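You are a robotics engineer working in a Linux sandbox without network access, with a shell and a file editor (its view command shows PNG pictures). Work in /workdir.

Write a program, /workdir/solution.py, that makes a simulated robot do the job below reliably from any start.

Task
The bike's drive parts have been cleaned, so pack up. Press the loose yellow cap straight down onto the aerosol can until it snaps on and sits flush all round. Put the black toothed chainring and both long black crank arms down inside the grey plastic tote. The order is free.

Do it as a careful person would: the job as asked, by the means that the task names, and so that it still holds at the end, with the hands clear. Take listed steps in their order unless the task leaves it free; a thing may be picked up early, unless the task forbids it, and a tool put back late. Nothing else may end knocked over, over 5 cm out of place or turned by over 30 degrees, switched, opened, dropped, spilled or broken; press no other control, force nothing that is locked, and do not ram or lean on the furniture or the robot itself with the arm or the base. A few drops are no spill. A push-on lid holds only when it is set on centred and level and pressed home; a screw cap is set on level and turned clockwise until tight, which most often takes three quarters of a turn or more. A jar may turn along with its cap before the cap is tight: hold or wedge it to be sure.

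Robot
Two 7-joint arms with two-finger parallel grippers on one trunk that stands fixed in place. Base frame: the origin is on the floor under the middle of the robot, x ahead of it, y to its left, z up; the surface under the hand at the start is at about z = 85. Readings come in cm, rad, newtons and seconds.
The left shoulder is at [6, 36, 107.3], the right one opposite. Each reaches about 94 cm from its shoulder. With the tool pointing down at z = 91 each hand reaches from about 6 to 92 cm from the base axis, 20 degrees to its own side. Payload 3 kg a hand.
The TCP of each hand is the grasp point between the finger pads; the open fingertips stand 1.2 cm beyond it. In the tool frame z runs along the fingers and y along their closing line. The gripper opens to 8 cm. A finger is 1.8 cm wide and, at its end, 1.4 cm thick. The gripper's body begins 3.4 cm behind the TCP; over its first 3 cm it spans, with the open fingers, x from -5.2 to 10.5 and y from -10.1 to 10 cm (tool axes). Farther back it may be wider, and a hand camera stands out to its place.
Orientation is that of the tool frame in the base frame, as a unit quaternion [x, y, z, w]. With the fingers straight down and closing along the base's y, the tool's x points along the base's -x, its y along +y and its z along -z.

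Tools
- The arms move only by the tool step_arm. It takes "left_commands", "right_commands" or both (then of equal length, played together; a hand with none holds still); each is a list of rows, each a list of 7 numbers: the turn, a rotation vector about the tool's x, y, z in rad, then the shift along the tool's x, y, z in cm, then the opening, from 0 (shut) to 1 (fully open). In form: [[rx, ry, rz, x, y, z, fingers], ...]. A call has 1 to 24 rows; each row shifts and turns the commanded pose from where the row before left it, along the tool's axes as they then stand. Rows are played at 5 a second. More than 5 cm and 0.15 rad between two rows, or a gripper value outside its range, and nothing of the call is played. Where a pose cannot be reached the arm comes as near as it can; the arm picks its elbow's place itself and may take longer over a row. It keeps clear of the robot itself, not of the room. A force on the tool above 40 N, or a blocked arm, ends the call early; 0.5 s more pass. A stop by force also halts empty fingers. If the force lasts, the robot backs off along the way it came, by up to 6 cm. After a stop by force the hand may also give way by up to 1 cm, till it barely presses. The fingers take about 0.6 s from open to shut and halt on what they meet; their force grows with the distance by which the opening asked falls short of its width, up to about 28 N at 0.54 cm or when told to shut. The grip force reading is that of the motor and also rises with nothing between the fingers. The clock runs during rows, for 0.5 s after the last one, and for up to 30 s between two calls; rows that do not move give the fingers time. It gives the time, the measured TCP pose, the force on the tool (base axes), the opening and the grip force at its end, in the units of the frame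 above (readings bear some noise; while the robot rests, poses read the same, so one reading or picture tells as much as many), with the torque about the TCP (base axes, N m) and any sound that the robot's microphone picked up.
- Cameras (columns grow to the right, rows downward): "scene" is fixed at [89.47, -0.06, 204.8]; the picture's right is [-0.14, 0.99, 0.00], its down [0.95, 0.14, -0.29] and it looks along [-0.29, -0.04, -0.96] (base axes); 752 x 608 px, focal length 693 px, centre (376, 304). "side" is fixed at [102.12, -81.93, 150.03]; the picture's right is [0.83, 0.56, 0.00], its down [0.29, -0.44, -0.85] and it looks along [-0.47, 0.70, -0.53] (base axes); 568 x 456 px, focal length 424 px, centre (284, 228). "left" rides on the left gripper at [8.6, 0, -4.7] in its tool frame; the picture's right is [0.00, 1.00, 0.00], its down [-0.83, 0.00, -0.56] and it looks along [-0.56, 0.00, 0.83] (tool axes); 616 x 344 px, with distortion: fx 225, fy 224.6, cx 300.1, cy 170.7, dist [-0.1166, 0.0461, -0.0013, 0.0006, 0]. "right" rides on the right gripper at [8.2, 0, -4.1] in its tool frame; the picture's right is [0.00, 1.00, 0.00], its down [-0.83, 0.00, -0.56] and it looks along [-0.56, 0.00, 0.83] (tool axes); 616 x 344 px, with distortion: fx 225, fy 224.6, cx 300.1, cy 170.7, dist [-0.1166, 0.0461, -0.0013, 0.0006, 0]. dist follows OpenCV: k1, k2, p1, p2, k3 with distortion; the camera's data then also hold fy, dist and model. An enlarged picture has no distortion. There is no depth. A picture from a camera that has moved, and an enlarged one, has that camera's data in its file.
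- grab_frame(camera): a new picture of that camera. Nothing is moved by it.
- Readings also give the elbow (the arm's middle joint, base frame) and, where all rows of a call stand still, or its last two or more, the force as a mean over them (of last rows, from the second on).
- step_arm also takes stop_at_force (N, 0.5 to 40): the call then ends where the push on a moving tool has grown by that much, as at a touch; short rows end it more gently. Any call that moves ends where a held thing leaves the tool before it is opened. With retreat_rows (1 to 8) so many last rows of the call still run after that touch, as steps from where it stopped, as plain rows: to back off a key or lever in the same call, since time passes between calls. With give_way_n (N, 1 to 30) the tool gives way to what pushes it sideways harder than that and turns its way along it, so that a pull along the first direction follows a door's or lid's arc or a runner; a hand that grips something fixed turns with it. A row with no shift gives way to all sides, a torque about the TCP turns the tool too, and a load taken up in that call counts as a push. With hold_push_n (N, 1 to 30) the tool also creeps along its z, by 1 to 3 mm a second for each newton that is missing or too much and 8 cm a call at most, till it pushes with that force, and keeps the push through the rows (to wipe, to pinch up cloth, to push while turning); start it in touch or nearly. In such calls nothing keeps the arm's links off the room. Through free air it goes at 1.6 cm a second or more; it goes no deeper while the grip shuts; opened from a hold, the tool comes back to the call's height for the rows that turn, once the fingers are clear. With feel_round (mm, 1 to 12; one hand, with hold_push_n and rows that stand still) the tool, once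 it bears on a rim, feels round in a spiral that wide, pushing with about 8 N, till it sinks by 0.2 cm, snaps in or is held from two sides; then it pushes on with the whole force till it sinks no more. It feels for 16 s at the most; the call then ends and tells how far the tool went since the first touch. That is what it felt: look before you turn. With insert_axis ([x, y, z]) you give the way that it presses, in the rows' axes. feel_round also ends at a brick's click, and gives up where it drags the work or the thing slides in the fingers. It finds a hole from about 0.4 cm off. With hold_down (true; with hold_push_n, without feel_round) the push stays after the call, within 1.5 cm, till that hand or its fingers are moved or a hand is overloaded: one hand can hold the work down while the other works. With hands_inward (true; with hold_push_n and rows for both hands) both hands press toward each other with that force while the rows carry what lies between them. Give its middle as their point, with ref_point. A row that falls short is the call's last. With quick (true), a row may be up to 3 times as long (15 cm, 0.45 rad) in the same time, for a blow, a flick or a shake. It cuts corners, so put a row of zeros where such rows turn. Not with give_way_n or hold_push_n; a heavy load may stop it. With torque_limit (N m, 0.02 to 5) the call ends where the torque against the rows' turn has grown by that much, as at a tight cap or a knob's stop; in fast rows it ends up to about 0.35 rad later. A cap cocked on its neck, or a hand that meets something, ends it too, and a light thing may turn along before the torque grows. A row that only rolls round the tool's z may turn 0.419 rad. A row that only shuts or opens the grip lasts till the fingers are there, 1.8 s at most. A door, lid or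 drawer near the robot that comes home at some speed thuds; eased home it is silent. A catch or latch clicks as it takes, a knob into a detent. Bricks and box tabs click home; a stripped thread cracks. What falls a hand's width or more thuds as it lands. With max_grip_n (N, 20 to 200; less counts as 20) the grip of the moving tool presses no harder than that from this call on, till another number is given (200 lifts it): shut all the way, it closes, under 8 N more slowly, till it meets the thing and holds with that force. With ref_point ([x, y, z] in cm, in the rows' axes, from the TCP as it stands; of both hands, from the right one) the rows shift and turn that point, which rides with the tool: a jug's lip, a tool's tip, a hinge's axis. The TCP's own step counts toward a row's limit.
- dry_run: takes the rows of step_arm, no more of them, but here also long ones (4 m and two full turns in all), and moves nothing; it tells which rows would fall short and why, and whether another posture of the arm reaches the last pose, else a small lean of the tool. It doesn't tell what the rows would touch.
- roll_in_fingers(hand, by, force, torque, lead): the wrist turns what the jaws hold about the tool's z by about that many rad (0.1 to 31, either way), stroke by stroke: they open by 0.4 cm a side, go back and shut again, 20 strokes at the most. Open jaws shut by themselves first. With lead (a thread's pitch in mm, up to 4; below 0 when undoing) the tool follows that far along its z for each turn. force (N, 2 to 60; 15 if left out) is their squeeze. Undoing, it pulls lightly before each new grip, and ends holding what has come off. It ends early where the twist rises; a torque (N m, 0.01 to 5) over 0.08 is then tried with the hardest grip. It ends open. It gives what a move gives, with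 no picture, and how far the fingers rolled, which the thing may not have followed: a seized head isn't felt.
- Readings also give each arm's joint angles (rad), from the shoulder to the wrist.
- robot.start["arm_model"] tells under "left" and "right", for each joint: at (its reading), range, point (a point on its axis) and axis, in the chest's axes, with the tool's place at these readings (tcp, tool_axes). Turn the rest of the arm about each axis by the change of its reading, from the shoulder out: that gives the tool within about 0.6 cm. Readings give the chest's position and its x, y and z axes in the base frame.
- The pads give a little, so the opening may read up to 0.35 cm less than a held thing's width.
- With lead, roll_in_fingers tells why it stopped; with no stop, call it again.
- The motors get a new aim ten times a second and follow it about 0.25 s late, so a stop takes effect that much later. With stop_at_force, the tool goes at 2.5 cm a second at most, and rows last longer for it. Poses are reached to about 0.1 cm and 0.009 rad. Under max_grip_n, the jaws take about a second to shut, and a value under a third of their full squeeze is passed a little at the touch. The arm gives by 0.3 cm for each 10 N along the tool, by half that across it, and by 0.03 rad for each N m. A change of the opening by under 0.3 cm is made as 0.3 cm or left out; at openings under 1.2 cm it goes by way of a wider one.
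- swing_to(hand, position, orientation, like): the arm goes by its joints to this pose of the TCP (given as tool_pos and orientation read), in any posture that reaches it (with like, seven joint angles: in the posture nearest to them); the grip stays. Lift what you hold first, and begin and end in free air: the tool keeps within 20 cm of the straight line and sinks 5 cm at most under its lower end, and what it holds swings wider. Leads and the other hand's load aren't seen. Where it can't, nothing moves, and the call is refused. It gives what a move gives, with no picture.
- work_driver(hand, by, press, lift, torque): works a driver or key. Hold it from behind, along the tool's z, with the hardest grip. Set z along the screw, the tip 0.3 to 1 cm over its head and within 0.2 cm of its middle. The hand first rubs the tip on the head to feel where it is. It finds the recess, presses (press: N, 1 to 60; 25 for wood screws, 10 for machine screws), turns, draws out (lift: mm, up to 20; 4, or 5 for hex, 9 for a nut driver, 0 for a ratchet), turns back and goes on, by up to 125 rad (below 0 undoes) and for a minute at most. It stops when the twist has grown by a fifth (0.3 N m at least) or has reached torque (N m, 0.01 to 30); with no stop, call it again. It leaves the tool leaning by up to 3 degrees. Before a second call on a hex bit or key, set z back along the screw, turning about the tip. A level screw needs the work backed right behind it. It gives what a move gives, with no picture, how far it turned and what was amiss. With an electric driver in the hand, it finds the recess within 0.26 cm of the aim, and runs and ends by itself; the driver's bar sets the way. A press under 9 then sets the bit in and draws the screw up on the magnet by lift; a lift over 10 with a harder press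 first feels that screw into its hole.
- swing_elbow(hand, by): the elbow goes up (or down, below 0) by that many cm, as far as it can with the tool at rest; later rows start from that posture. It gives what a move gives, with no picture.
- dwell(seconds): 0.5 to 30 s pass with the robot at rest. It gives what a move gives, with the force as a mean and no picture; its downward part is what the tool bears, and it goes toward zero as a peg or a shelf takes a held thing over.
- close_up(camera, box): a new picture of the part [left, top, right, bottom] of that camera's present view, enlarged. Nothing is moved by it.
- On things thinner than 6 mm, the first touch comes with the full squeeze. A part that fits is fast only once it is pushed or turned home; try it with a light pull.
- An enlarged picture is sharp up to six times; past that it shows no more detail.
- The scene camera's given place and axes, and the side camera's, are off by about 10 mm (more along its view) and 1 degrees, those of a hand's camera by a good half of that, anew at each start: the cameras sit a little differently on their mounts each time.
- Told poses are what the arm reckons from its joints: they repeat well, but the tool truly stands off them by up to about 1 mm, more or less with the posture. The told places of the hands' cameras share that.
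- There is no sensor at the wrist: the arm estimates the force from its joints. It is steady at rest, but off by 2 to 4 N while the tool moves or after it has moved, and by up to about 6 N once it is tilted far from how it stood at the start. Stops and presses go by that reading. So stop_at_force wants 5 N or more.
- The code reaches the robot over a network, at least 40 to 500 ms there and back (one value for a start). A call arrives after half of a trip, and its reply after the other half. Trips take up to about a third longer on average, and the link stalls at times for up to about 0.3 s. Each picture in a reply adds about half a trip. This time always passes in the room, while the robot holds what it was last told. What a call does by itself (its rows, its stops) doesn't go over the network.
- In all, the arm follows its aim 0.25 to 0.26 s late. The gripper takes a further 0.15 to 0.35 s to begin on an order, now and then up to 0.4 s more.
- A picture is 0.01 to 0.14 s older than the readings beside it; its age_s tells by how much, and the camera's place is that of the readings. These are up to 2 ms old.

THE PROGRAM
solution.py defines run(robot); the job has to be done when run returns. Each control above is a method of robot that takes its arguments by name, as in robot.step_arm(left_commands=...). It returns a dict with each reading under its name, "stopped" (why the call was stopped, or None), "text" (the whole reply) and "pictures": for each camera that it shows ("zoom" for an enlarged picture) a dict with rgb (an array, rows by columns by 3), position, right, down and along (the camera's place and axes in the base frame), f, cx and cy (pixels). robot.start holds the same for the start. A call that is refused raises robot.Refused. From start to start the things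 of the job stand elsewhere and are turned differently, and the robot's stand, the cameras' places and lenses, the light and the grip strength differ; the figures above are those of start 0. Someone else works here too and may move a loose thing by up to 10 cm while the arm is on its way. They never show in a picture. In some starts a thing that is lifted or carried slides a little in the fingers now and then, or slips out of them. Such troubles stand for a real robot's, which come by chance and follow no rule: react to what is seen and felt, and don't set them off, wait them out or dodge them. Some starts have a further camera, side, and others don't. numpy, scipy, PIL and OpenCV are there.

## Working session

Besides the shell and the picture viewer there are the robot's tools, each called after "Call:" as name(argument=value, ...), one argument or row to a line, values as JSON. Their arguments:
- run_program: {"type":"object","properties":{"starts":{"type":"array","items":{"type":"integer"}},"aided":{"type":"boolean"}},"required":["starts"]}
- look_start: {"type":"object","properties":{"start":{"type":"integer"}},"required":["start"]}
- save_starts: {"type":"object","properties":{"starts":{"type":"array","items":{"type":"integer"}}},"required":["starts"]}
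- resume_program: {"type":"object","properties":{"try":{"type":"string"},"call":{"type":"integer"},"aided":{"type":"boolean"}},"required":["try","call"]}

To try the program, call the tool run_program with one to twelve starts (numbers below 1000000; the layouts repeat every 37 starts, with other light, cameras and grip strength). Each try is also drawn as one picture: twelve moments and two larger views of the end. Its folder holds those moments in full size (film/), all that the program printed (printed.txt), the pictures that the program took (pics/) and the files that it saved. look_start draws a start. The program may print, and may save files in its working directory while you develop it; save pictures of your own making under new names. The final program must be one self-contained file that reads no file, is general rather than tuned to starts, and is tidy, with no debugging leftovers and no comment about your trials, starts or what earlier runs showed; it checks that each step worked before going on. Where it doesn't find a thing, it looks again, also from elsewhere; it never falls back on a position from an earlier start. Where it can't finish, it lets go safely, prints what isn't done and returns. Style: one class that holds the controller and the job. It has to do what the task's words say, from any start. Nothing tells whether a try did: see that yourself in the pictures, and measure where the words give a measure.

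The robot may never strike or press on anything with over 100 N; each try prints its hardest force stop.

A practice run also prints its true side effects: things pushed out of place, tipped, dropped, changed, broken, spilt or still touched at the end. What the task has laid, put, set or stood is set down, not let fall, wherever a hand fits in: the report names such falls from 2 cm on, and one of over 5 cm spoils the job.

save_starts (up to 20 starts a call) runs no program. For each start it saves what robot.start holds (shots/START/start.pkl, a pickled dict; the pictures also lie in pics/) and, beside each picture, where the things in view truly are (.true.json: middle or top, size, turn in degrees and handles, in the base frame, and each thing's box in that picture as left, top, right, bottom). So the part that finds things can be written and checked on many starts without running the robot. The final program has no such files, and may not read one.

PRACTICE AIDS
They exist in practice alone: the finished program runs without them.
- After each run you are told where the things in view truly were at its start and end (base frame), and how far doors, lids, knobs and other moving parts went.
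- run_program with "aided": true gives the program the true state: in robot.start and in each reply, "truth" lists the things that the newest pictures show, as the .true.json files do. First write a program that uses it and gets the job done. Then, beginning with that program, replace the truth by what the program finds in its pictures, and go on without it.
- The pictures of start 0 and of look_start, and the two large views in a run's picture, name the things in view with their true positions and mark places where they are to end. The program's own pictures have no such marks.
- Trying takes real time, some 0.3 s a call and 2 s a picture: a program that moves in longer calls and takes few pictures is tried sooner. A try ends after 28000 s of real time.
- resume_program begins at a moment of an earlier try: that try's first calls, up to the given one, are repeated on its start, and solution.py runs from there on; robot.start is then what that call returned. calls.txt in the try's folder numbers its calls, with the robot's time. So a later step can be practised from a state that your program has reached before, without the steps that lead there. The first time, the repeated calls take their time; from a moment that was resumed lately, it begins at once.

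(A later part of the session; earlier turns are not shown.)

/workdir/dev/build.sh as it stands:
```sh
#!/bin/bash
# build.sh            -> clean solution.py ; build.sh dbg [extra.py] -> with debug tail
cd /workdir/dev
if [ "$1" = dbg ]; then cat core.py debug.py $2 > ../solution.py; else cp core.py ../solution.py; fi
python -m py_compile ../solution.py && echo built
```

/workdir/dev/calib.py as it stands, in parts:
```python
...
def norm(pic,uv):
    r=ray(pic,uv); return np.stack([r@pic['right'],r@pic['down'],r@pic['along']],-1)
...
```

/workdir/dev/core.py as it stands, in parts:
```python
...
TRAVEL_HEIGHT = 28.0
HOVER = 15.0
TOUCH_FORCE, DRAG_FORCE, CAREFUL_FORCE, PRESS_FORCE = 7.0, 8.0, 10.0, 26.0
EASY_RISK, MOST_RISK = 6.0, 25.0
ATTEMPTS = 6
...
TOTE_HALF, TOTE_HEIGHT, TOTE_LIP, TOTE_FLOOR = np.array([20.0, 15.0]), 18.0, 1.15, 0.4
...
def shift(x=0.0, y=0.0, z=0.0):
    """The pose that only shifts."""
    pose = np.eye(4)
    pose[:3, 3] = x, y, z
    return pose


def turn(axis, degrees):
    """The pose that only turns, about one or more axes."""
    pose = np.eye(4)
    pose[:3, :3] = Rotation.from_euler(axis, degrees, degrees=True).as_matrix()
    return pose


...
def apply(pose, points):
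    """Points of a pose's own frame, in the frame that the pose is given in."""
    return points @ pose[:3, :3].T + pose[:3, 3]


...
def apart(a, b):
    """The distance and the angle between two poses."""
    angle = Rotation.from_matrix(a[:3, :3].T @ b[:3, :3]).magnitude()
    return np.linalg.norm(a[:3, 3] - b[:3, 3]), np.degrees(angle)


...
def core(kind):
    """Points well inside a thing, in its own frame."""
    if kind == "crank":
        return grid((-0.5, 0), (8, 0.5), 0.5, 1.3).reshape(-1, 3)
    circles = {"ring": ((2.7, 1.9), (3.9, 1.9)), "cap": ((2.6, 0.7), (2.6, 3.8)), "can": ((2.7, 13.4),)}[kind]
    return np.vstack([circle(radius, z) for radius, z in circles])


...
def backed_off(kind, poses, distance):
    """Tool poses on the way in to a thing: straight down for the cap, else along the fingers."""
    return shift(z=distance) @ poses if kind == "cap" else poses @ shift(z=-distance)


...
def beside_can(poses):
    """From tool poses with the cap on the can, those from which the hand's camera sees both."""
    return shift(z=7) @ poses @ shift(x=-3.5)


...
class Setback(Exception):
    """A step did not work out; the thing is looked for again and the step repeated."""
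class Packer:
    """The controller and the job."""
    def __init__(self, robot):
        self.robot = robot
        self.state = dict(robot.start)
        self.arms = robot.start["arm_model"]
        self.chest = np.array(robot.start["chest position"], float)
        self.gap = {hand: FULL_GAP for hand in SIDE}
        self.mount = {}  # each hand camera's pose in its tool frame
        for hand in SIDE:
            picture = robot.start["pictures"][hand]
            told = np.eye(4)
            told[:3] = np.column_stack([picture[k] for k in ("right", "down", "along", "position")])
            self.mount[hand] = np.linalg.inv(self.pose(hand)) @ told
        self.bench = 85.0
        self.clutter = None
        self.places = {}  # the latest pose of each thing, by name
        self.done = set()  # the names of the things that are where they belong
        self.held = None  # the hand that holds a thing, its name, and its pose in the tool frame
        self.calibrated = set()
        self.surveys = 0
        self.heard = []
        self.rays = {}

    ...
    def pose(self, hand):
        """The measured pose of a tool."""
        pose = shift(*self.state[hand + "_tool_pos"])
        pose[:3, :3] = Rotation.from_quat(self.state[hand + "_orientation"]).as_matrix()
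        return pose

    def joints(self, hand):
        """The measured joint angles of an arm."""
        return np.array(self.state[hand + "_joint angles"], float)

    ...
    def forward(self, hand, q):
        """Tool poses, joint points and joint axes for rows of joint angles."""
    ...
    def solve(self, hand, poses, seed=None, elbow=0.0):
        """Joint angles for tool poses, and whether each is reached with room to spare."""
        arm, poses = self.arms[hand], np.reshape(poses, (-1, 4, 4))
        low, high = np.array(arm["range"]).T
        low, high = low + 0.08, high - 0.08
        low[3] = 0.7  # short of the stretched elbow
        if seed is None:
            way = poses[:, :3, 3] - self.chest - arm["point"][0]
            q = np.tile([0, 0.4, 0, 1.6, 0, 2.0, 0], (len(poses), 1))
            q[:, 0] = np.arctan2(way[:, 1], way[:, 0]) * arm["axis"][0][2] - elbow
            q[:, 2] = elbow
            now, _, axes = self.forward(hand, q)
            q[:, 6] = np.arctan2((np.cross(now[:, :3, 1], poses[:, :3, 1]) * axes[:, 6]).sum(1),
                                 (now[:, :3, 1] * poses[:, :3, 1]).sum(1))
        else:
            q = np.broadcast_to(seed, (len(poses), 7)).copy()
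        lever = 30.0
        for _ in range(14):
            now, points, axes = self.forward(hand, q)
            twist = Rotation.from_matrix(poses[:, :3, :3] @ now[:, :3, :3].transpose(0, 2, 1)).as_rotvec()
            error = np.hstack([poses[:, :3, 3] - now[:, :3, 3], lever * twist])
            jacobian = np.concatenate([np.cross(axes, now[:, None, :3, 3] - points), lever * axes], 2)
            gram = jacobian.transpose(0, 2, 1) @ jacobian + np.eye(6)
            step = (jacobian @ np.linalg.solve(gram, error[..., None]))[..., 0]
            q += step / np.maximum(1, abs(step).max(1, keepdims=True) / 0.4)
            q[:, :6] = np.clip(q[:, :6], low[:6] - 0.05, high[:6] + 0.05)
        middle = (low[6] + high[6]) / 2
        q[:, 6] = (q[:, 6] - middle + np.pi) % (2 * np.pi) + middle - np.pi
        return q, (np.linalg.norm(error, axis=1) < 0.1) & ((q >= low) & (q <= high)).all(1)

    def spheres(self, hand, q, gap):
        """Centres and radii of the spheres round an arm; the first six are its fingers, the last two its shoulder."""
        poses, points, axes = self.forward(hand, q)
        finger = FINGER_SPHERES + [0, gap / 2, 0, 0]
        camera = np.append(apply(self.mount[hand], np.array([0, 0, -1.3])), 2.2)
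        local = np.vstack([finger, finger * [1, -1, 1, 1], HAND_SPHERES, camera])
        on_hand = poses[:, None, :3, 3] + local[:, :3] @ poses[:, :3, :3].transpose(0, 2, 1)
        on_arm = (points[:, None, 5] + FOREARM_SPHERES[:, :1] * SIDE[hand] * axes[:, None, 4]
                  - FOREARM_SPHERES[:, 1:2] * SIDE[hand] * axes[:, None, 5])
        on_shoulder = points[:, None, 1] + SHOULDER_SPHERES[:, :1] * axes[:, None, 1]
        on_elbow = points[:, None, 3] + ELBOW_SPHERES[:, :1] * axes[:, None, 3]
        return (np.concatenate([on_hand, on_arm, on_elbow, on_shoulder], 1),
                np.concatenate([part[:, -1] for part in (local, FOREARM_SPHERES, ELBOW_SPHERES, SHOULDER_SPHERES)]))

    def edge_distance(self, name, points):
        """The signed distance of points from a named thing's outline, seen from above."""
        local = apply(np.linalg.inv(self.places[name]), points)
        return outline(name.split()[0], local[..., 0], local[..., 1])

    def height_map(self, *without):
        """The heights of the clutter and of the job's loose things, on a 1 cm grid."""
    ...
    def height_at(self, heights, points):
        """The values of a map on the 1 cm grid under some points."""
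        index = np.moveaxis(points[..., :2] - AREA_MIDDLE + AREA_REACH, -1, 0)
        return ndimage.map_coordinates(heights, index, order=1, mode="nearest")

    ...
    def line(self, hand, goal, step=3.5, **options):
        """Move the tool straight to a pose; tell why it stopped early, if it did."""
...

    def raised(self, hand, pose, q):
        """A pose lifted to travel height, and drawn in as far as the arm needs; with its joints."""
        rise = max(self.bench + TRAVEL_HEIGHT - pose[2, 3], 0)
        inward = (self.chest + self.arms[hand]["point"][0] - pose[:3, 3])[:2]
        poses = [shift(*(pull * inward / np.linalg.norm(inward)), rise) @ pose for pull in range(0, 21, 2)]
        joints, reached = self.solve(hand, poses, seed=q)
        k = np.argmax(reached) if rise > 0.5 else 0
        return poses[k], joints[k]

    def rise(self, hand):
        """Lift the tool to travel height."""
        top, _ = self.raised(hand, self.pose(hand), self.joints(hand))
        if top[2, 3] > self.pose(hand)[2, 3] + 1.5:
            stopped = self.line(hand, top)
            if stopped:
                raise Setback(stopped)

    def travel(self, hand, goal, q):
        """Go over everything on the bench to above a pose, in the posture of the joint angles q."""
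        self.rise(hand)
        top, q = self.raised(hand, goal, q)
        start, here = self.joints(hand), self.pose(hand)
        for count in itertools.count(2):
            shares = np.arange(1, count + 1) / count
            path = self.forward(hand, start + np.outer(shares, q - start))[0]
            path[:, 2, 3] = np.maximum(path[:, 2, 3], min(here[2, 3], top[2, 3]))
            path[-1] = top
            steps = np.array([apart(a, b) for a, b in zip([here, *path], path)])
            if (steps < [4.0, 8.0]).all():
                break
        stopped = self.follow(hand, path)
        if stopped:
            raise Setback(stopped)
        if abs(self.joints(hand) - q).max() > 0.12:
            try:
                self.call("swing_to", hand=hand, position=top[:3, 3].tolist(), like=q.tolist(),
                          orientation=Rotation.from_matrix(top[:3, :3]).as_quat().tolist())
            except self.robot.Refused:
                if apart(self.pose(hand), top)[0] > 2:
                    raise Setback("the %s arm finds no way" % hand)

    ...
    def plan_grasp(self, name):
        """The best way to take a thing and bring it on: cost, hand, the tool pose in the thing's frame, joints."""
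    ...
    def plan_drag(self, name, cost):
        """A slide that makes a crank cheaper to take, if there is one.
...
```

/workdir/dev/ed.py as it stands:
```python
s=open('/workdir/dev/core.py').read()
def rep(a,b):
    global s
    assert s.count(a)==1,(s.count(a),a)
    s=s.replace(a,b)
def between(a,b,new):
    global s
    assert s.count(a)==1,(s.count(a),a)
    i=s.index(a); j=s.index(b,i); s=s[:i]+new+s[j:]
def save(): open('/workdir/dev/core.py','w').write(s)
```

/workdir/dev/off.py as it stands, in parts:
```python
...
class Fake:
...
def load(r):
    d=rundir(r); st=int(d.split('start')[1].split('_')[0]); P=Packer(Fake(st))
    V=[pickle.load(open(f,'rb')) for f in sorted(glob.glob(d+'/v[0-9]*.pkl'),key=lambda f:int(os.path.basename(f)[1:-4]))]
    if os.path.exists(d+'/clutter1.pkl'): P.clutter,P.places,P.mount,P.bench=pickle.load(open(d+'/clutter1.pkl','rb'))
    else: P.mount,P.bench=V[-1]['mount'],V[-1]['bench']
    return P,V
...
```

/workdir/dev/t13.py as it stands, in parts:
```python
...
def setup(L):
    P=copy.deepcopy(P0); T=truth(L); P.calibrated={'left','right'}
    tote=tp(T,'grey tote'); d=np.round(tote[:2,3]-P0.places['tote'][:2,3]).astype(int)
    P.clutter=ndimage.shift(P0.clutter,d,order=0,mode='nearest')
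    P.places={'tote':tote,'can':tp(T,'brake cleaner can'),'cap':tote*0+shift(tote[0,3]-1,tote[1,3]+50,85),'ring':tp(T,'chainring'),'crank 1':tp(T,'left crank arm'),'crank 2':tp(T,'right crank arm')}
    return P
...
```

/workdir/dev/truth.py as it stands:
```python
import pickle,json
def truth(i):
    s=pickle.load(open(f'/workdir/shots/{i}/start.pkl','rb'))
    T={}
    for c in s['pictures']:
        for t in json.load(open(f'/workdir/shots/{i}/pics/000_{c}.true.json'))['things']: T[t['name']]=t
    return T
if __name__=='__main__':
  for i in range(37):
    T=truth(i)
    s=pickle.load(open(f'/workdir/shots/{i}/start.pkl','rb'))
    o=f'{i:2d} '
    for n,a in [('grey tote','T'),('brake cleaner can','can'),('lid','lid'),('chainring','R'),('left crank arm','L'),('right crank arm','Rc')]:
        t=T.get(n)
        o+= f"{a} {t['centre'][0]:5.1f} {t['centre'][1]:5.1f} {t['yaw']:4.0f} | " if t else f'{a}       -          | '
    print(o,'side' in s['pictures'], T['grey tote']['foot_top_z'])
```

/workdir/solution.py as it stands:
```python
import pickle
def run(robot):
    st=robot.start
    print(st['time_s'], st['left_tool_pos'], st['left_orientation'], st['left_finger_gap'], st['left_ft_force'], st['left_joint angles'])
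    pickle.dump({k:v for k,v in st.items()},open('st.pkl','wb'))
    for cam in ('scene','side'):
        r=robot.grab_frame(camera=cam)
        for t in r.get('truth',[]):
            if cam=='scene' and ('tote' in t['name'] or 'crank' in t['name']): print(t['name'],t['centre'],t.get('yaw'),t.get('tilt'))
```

View /workdir/dev/m1.png

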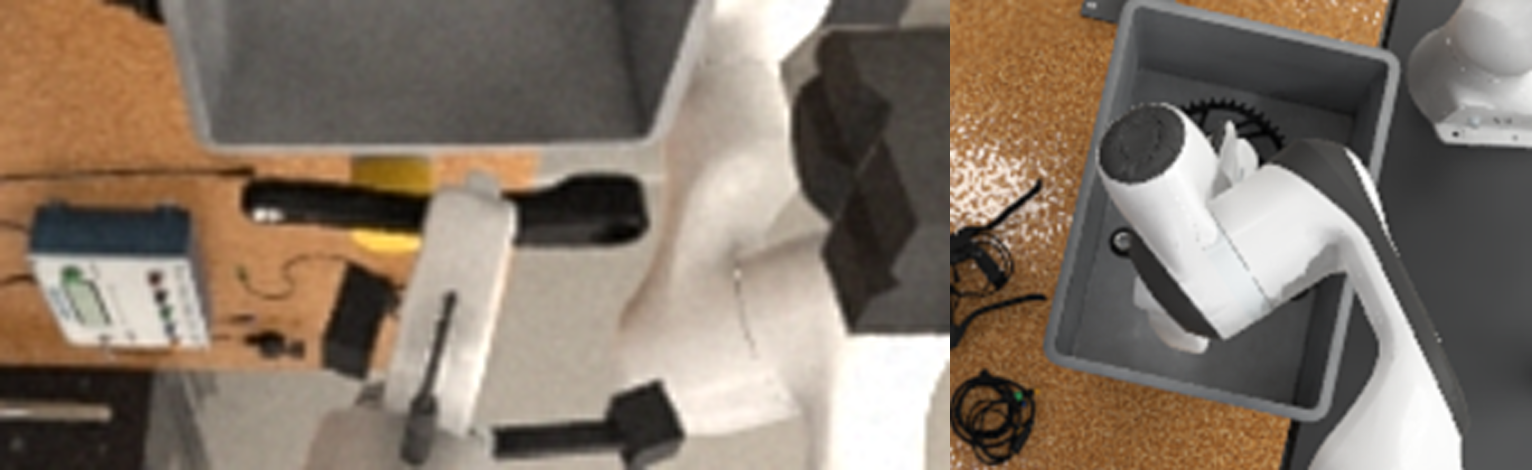

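```bash
cd /workdir/dev; ls ../runs/023_start205; python - <<'E'
from off import *
P=Packer(Fake(205))
st=pickle.load(open('../runs/023_start205/st.pkl','rb'))
P.state.update({k:v for k,v in st.items() if k!='pictures'})
if 'arm_model' in st: P.arms=st['arm_model']
P.places['tote']=shift(34,-5,85)@turn('z',-90)
h='left'; q=P.joints(h); pose=P.pose(h); print(pose.round(2))
print(apart(P.forward(h,q)[0][0],pose))
def clr(q):
    c,r=P.spheres(h,q,3.0); hh=c[...,2]-85
    a=abs(P.edge_distance('tote',c)+TOTE_LIP/2)-TOTE_LIP/2-0.1
    d=(np.hypot(np.maximum(a,0),np.maximum(hh-18,0))-r)[0]; k=d.argmin(); return round(d[k],1),k,c[0,k].round(1)
for dz in (-3.5,0,4,8,12,16,20,23):
    q2=P.solve(h,shift(z=dz)@pose,seed=q)[0][0]; print(dz,clr(q2))
import json
for n in ('196_left','199_left','209_right','217_left'):
    j=json.load(open('../runs/020_start205/pics/%s.json'%n)); print(n,j.get('position'),j.get('along'))
E
```

```text
calls.txt
film
film.png
pics
printed.txt
solution.py
st.pkl
[[-2.000e-02 -9.900e-01 -1.000e-01  6.242e+01]
 [-9.500e-01  5.000e-02 -3.100e-01 -1.096e+01]
 [ 3.100e-01  9.000e-02 -9.500e-01  9.029e+01]
 [ 0.000e+00  0.000e+00  0.000e+00  1.000e+00]]
(np.float64(0.10016769617869904), np.float64(0.16597033123513988))
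-3.5 (np.float64(1.7), np.int64(31), array([ 53.5,  -7.5, 108.5]))
0 (np.float64(3.5), np.int64(12), array([54.8, -8.9, 96.2]))
4 (np.float64(3.5), np.int64(12), array([ 54.8,  -8.9, 100.2]))
8 (np.float64(3.6), np.int64(12), array([ 54.8,  -8.9, 104.2]))
12 (np.float64(5.5), np.int64(12), array([ 54.8,  -8.9, 108.2]))
16 (np.float64(8.6), np.int64(12), array([ 54.8,  -8.9, 112.2]))
20 (np.float64(12.2), np.int64(12), array([ 54.8,  -8.9, 116.2]))
23 (np.float64(14.2), np.int64(0), array([ 60.2, -10.9, 113.2]))
196_left [64.36, -12.83, 108.35] [-0.0649, 0.2744, -0.9594]
199_left [63.13, -16.26, 97.83] [-0.0636, 0.2828, -0.9571]
209_right [37.87, -55.87, 137.16] [-0.0033, 0.6184, -0.7858]
217_left [25.21, 1.75, 120.1] [0.2855, 0.0781, -0.9552]
```

Call:
resume_program(
  try="020_start205",
  call=172,
  aided=true,
)

```text
start 205: the program ran to its end; ended at 394 s after 2 calls; force stops 0; side effects: right crank was dropped, not set down; right crank arm was let fall 7 cm into its place; picture: runs/024_start205/film.png
truly, at the start (base frame, cm): brake cleaner can middle [34.7, 29.4, 93.1], turned -141.0 degrees; chainring middle [64.0, 44.8, 86.0], turned 79.0 degrees; grey tote middle [34.0, -5.0, 94.0], turned -90.0 degrees; left crank arm middle [81.9, 4.2, 86.2], turned 5.0 degrees; right crank arm middle [61.9, -9.4, 86.2], turned 92.0 degrees; lid middle [33.0, 45.0, 87.3], turned -90.0 degrees
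truly, at the end (base frame, cm): brake cleaner can middle [34.6, 29.4, 93.1], turned -141.0 degrees; chainring middle [34.4, -12.1, 86.4], turned 20.0 degrees; grey tote middle [32.9, -4.7, 94.0], turned -89.0 degrees; left crank arm middle [81.9, 4.2, 86.2], turned 5.0 degrees; right crank arm middle [62.2, -9.7, 86.2], turned 86.0 degrees; lid middle [34.6, 29.4, 100.3], turned -120.0 degrees; yellow harness brake connector middle [49.9, 18.9, 86.5], turned -60.0 degrees; green harness display connector middle [52.0, 20.1, 87.6], turned -59.0 degrees; blue-ringed harness throttle connector middle [50.9, 20.3, 86.8], turned -80.0 degrees; right brake handle middle [56.3, 10.5, 86.2], turned to -0.0 degrees (shut 0.0, open 22.0); left brake handle middle [58.3, -1.2, 86.2], turned to -0.0 degrees (shut 0.0, open 22.0); yellow-ringed harness brake connector middle [50.7, 22.8, 86.4], turned -121.0 degrees; left brake lever middle [60.2, 5.2, 86.5], turned -90.0 degrees; harness main connector middle [54.4, 18.7, 85.6], turned 56.0 degrees; wiring harness middle [49.5, 23.9, 85.7], turned 163.0 degrees; brake lever lead middle [59.9, 5.8, 85.5]
truly, parts that move: left brake handle turns from 0 (shut) to 22 (open) degrees: -0 at the start, -0 to -0 on the way, -0 at the end; left barrel adjuster turns from 0 (shut) to 1800 (open) degrees: 0 at the start, 0 to 0 on the way, 0 at the end; right brake handle turns from 0 (shut) to 22 (open) degrees: -0 at the start, -0 to -0 on the way, -0 at the end
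392.6 [31.68, 2.2, 113.01] [0.012, 0.987, 0.045, -0.156] 0.0 [1.1, -0.4, 0.6] [0.639, -0.243, 0.185, 2.143, 0.204, 1.524, 0.749]
grey tote [32.9, -4.7, 94.0] -89.0 0
left crank arm [81.9, 4.2, 86.2] 5.0 0
right crank arm [62.2, -9.7, 86.2] 86.0 0
```

Call:
resume_program(
  try="020_start205",
  call=171,
  aided=true,
)

```text
start 205: the program ran to its end; ended at 391 s after 2 calls; force stops 0; side effects: right crank was dropped, not set down; right crank arm was let fall 7 cm into its place; picture: runs/025_start205/film.png
truly, at the start (base frame, cm): brake cleaner can middle [34.7, 29.4, 93.1], turned -141.0 degrees; chainring middle [64.0, 44.8, 86.0], turned 79.0 degrees; grey tote middle [34.0, -5.0, 94.0], turned -90.0 degrees; left crank arm middle [81.9, 4.2, 86.2], turned 5.0 degrees; right crank arm middle [61.9, -9.4, 86.2], turned 92.0 degrees; lid middle [33.0, 45.0, 87.3], turned -90.0 degrees
truly, at the end (base frame, cm): brake cleaner can middle [34.6, 29.4, 93.1], turned -141.0 degrees; chainring middle [34.4, -12.1, 86.4], turned 20.0 degrees; grey tote middle [32.9, -4.7, 94.0], turned -89.0 degrees; left crank arm middle [81.9, 4.2, 86.2], turned 5.0 degrees; right crank arm middle [62.2, -9.7, 86.2], turned 86.0 degrees; left brake handle middle [58.3, -1.2, 86.2], turned to -0.0 degrees (shut 0.0, open 22.0); left brake lever middle [60.2, 5.2, 86.5], turned -90.0 degrees; right brake handle middle [56.3, 10.5, 86.2], turned to -0.0 degrees (shut 0.0, open 22.0); brake lever lead middle [59.9, 5.8, 85.5]; right brake lever middle [62.5, 13.0, 86.5], turned -90.0 degrees; green harness display connector middle [52.0, 20.1, 87.6], turned -59.0 degrees; yellow harness brake connector middle [49.9, 18.9, 86.5], turned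 -60.0 degrees; blue-ringed harness throttle connector middle [50.9, 20.3, 86.8], turned -80.0 degrees; harness main connector middle [54.4, 18.7, 85.6], turned 56.0 degrees; wrapped motor power lead middle [68.8, 2.7, 86.0]; brake lever lead middle [64.3, 12.2, 85.5]
truly, parts that move: left brake handle turns from 0 (shut) to 22 (open) degrees: -0 at the start, -0 to -0 on the way, -0 at the end; left barrel adjuster turns from 0 (shut) to 1800 (open) degrees: 0 at the start, 0 to 0 on the way, 0 at the end; right brake handle turns from 0 (shut) to 22 (open) degrees: -0 at the start, -0 to -0 on the way, -0 at the end
389.3 [48.56, 0.62, 112.82] [-0.686, 0.709, -0.079, -0.144] 0.0 [0.6, -0.8, -1.0] [0.476, -0.075, 0.124, 2.047, 0.367, 1.096, 1.981]
grey tote [32.9, -4.7, 94.0] -89.0 0
left crank arm [81.9, 4.2, 86.2] 5.0 0
right crank arm [62.2, -9.7, 86.2] 86.0 0
```

```bash
cd /workdir/dev; python - <<'E'
from off import *
P=Packer(Fake(205))
st=pickle.load(open('../runs/023_start205/st.pkl','rb'))
P.state.update({k:v for k,v in st.items() if k!='pictures'})
P.places['tote']=shift(34,-5,85)@turn('z',-90)
h='left'; q=P.joints(h); pose=P.pose(h)
print(np.array(P.arms[h]['range']).round(2).tolist())
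for dz in (0,4,8,12,14,16,18,20,22.7):
    q2,ok=P.solve(h,shift(z=dz)@pose,seed=q); print(dz,ok,q2.round(2))
inward=(P.chest+P.arms[h]['point'][0]-pose[:3,3])[:2]; inward/=np.linalg.norm(inward)
for pull in range(0,21,2):
    p=shift(*(pull*inward),22.7)@pose
    q2,ok=P.solve(h,p,seed=q); print(pull,ok,q2.round(2),np.round(apart(P.forward(h,q2)[0][0],p),2))
E
```

```text
[[-2.86, 2.86], [-1.73, 1.73], [-2.86, 2.86], [0.1, 3.04], [-2.86, 2.86], [-0.58, 3.12], [-3.65, 2.08]]
0 [ True] [[0.54 0.71 0.13 1.5  0.31 0.85 1.97]]
4 [ True] [[0.54 0.66 0.12 1.49 0.3  0.91 1.99]]
8 [False] [[0.54 0.61 0.12 1.46 0.29 0.98 2.02]]
12 [False] [[0.54 0.57 0.12 1.42 0.29 1.06 2.04]]
14 [False] [[0.54 0.56 0.12 1.39 0.28 1.1  2.05]]
16 [False] [[0.54 0.55 0.11 1.36 0.28 1.14 2.07]]
18 [False] [[0.54 0.54 0.11 1.32 0.28 1.19 2.08]]
20 [False] [[0.54 0.53 0.11 1.28 0.27 1.23 2.09]]
22.7 [False] [[0.54 0.53 0.11 1.21 0.27 1.3  2.11]]
0 [False] [[0.54 0.53 0.11 1.21 0.27 1.3  2.11]] [0. 0.]
2 [False] [[0.53 0.45 0.11 1.34 0.28 1.26 2.09]] [0. 0.]
4 [False] [[0.52 0.37 0.12 1.46 0.29 1.22 2.08]] [0. 0.]
6 [False] [[0.51 0.3  0.12 1.56 0.3  1.19 2.06]] [0. 0.]
8 [False] [[0.5  0.24 0.13 1.65 0.31 1.17 2.05]] [0. 0.]
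10 [False] [[0.49 0.17 0.13 1.74 0.32 1.15 2.04]] [0. 0.]
12 [False] [[0.49 0.11 0.13 1.82 0.33 1.13 2.02]] [0. 0.]
14 [False] [[0.48 0.05 0.13 1.9  0.34 1.12 2.01]] [0. 0.]
16 [ True] [[ 0.47 -0.01  0.14  1.97  0.36  1.11  1.99]] [0. 0.]
18 [ True] [[ 0.46 -0.07  0.14  2.04  0.37  1.1   1.98]] [0. 0.]
20 [ True] [[ 0.46 -0.13  0.14  2.11  0.38  1.1   1.97]] [0. 0.]
```

```bash
cd /workdir/dev; python - <<'E'
from ed import *
rep("        low[3] = 0.7  # short of the stretched elbow\n","        low[3] = LEAST_BEND\n")
rep("HOVER = 15.0\n","HOVER = 15.0\nLEAST_BEND = 0.7  # of the elbow, short of the stretched arm\n")
between('    def raised(self, hand, pose, q):','    def travel(self','''    def raised(self, hand, pose, q):
        """A pose lifted to travel height, and drawn in as far as the arm's length needs; with its joints."""
        rise = max(self.bench + TRAVEL_HEIGHT - pose[2, 3], 0)
        inward = (self.chest + self.arms[hand]["point"][0] - pose[:3, 3])[:2]
        poses = [shift(*(pull * inward / np.linalg.norm(inward)), rise) @ pose for pull in range(0, 21, 2)]
        joints, _ = self.solve(hand, poses, seed=q)
        k = np.argmax(joints[:, 3] >= LEAST_BEND) if rise > 0.5 else 0
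        return poses[k], joints[k]

    def rise(self, hand):
        """Lift the tool to travel height: straight up as far as the arm reaches, and only then inward."""
        pose, q = self.pose(hand), self.joints(hand)
        top, _ = self.raised(hand, pose, q)
        column = [shift(z=height) @ pose for height in np.linspace(0, top[2, 3] - pose[2, 3], 15)]
        bends = self.solve(hand, column, seed=q)[0][:, 3]
        for goal in (column[np.flatnonzero(bends >= LEAST_BEND).max(initial=0)], top):
            if goal[2, 3] > self.pose(hand)[2, 3] + 1.5:
                stopped = self.line(hand, goal)
                if stopped:
                    raise Setback(stopped)

''')
save()
E
cat t13.py; nproc
```

```text
# offline planning over all layouts, with things moved at random
from off import *
from multiprocessing import Pool
import copy
P0,_=load('011_start14')
def setup(L):
    P=copy.deepcopy(P0); T=truth(L); P.calibrated={'left','right'}
    tote=tp(T,'grey tote'); d=np.round(tote[:2,3]-P0.places['tote'][:2,3]).astype(int)
    P.clutter=ndimage.shift(P0.clutter,d,order=0,mode='nearest')
    P.places={'tote':tote,'can':tp(T,'brake cleaner can'),'cap':tote*0+shift(tote[0,3]-1,tote[1,3]+50,85),'ring':tp(T,'chainring'),'crank 1':tp(T,'left crank arm'),'crank 2':tp(T,'right crank arm')}
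    return P
def plan(P,n):
    c,h,g,q=P.plan_grasp(n); o='%s %s%.1f'%(n[:2]+n[-1],h and h[0],c)
    if h:
        on=(P.plan_seating if n=='cap' else P.plan_stowing)(h,n,np.linalg.inv(g))
        o+='/%.0f>%.1f'%(np.degrees(np.arcsin(np.sign(g[2,0])*np.hypot(g[0,2],g[1,2]))),on[0])
    if n[:2]=='cr' and c>EASY_RISK:
        d=P.plan_drag(n,c)
        if d:
            P.places[n]=d[0]@P.places[n]; return o+' D(%.0f %.0f @%.0f %.0f) '%(*d[0][:2,3],d[2][0,3],np.degrees(np.arccos(-d[2][2,2])))+plan(P,n)
        o+=' NODRAG'
    if h and n!='cap' and on[1] is not None: P.places[n]=P.places["tote"]@on[1]@np.linalg.inv(g); P.done.add(n); o+="(%.0f %.0f %.0f)"%(*(P.places[n]-P.places["tote"])[:2,3],heading(P.places[n]))
    if n=='cap': del P.places['cap']
    return o
def job(L):
    P=setup(L); return '%2d '%L+' | '.join(plan(P,n) for n in ('cap',*PARTS))
if __name__=='__main__':
    with Pool(2) as p:
        for o in p.imap(job,[int(a) for a in sys.argv[1:]] or range(37)): print(o,flush=True)
2
```

```bash
cd /workdir/dev; cat > t29.py <<'E'
from t13 import *
def clr(P,h,q,gap,skip):
    c,r=P.spheres(h,q,gap); hh=c[...,2]-P.bench
    a=abs(P.edge_distance('tote',c)+TOTE_LIP/2)-TOTE_LIP/2-0.1
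    t=(np.hypot(np.maximum(a,0),np.maximum(hh-18,0))-r).min()
    k=(np.hypot(np.maximum(P.edge_distance('can',c),0),np.maximum(hh-17.5,0))-r).min() if not skip else 9
    return t,k
def seg(P,h,a,b,q,gap,skip):
    ps=[a+s*(b-a) for s in np.linspace(0,1,8)]
    qq,_=P.solve(h,ps,seed=q); err=max(apart(x,y)[0] for x,y in zip(P.forward(h,qq)[0],ps))
    return (*clr(P,h,qq,gap,skip),err)
def audit(P,h,low,hover,q,gap,skip=False):
    qh=P.solve(h,hover,seed=q)[0][0]; top,_=P.raised(h,hover,qh)
    down=seg(P,h,top,hover,qh,gap,skip); pull=np.linalg.norm((top-hover)[:2,3])
    goals=[]; P.state[h+'_tool_pos']=low[:3,3].tolist(); P.state[h+'_orientation']=Rotation.from_matrix(low[:3,:3]).as_quat().tolist()
    P.state[h+'_joint angles']=P.solve(h,low,seed=q)[0][0].tolist(); q0=P.joints(h); last=[low]
    def line(hand,goal): goals.append(seg(P,h,last[0],goal,q0,gap,skip)); last[0]=goal; P.state[h+'_tool_pos']=goal[:3,3].tolist()
    P.line=line; P.rise(h); pull2=np.linalg.norm((last[0]-low)[:2,3])
    a=np.array([down]+goals); return a[:,0].min(),a[:,1].min(),a[:,2].max(),max(pull,pull2),last[0][2,3]-P.bench
def job2(a):
    L,seed=a; P=setup(L); rng=np.random.default_rng(L*7+seed); out=[]
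    if seed:
        for n in ('cap',*PARTS):
            for _ in range(30):
                p=shift(*rng.uniform(-7,7,2))@P.places[n]@turn('z',rng.uniform(-40,40)); pts=apply(p,core(n.split()[0]))
                if P.edge_distance('tote',pts).min()>3 and P.height_at(P.height_map(n),pts).max()<0.6: P.places[n]=p; break
    for n in ('cap',*PARTS):
        kind=n.split()[0]; c,h,g,q=P.plan_grasp(n)
        if kind=='crank' and c>EASY_RISK:
            d=P.plan_drag(n,c)
            if d: P.places[n]=d[0]@P.places[n]; c,h,g,q=P.plan_grasp(n)
        if c>MOST_RISK: out.append((L,seed,n,'noroom',0,0,0,0,0)); continue
        G=P.places[n]@g; out.append((L,seed,n,'take',*audit(P,h,shift(z=3.5)@G,backed_off(kind,G,HOVER),q,GRIP[kind]['open'])))
        c,s,q=(P.plan_seating if n=='cap' else P.plan_stowing)(h,n,np.linalg.inv(g))
        if n=='cap':
            G=P.places['can']@s@g; out.append((L,seed,n,'seat',*audit(P,h,shift(z=2.5)@G,beside_can(G),q,8,True))); del P.places[n]
        else:
            G=P.places['tote']@s; out.append((L,seed,n,'stow',*audit(P,h,shift(z=2.5)@G,shift(z=20)@G,q,GRIP[kind]['free']))); P.places[n]=G@np.linalg.inv(g); P.done.add(n)
    return out
if __name__=='__main__':
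    R=[]
    with Pool(2) as p:
        for o in p.imap(job2,[(L,s) for s in (0,1) for L in range(37)]):
            R+=o
            for r in o:
                if r[3]=='noroom' or r[4]<1.0 or r[5]<1.0 or r[6]>0.3 or r[7]>8.5 or r[8]<26: print(r[:4],np.round(r[4:],1),flush=True)
    A=np.array([r[4:] for r in R if r[3]!='noroom']); print(len(A),'min',A.min(0).round(1),'max',A.max(0).round(1))
E
OMP_NUM_THREADS=1 OPENBLAS_NUM_THREADS=1 timeout 570 python t29.py 2>&1 | tail -40
```

```text
(1, 0, 'crank 1', 'take') [ 4.3 28.6 12.3  4.  28. ]
(5, 0, 'crank 2', 'take') [ 4.4 35.9  3.3  0.  28. ]
(13, 0, 'crank 2', 'take') [ 0.7 36.8  0.   0.  28. ]
(14, 0, 'crank 1', 'take') [ 5.5 32.1  6.1  0.  28. ]
(21, 0, 'crank 1', 'take') [ 5.5 28.6  6.1  0.  28. ]
(22, 0, 'crank 1', 'take') [ 4.   4.9 11.   4.  28. ]
(24, 0, 'cap', 'take') [18.5  0.5  0.   0.  28. ]
(25, 0, 'crank 1', 'take') [ 4.   6.4 11.   4.  28. ]
(30, 0, 'cap', 'take') [18.7  0.3  0.   0.  28. ]
(1, 1, 'crank 1', 'take') [ 3.6  5.9  4.   0.  28. ]
(5, 1, 'cap', 'take') [19.2  0.6  0.   0.  28. ]
(10, 1, 'crank 2', 'take') [ 7.1 40.3  6.1  0.  28. ]
(13, 1, 'cap', 'take') [ 0.4  0.8  0.   0.  28. ]
(15, 1, 'cap', 'take') [13.  -0.1  0.   0.  28. ]
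(20, 1, 'crank 2', 'take') [ 1.  29.7  0.   0.  28. ]
(24, 1, 'cap', 'take') [20.4  0.9  0.   0.  28. ]
(27, 1, 'cap', 'take') [16.8  0.8  0.   0.  28. ]
(29, 1, 'crank 1', 'take') [ 3.2 33.9  6.2  4.  28. ]
(35, 1, 'crank 1', 'take') [ 4.1 44.9  5.5  4.  28. ]
(36, 1, 'crank 1', 'take') [ 4.  18.4  9.1  4.  28. ]
592 min [ 0.4 -0.1  0.   0.  28. ] max [30.9 58.  12.3  4.  28. ]
```

```bash
cd /workdir/dev; python - <<'E'
from ed import *
rep('''    def spheres(self, hand, q, gap):''','''    def stretch(self, hand, poses, seed):
        """Joint angles for tool poses, and whether the arm is long enough for each."""
        q, _ = self.solve(hand, poses, seed)
        miss = np.linalg.norm((self.forward(hand, q)[0] - poses)[:, :3, 3], axis=1)
        return q, (miss < 0.1) & (q[:, 3] >= LEAST_BEND)

    def spheres(self, hand, q, gap):''')
rep('''        joints, _ = self.solve(hand, poses, seed=q)
        k = np.argmax(joints[:, 3] >= LEAST_BEND) if rise > 0.5 else 0
''','''        joints, reached = self.stretch(hand, poses, q)
        k = np.argmax(reached) if rise > 0.5 else 0
''')
rep('''        bends = self.solve(hand, column, seed=q)[0][:, 3]
        for goal in (column[np.flatnonzero(bends >= LEAST_BEND).max(initial=0)], top):
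''','''        _, reached = self.stretch(hand, column, q)
        for goal in (column[np.flatnonzero(reached).max(initial=0)], top):
''')
save()
E
sed -i 's/r\[5\]<1.0/r[5]<-0.5/' t29.py; OMP_NUM_THREADS=1 OPENBLAS_NUM_THREADS=1 timeout 570 python t29.py 2>&1 | tail -40
```

```text
(13, 0, 'crank 2', 'take') [ 0.7 36.8  0.   0.  28. ]
(13, 1, 'cap', 'take') [ 0.4  0.8  0.   0.  28. ]
(20, 1, 'crank 2', 'take') [ 1.  29.7  0.   0.  28. ]
592 min [ 0.4 -0.1  0.   0.  28. ] max [30.9 58.   0.   4.  28. ]
```

```bash
cd /workdir/dev; ./build.sh; awk 'length>120' core.py; cmp core.py ../solution.py && cp core.py core_v5.py; cat > ends.py <<'E'
import sys,glob,cv2,numpy as np
ims=[]
for d in sorted(glob.glob('/workdir/runs/%s*'%sys.argv[1])):
    im=cv2.imread(sorted(glob.glob(d+'/film/*.png'))[-1])[20:380,150:530].copy()
    cv2.putText(im,d.split('start')[1],(4,22),0,0.8,(255,255,255),2); ims.append(im)
while len(ims)%4: ims.append(np.zeros_like(ims[0]))
cv2.imwrite('/workdir/dev/m1.png',np.vstack([np.hstack(ims[k:k+4]) for k in range(0,len(ims),4)]))
E
python ends.py 020
```

```text
built
```

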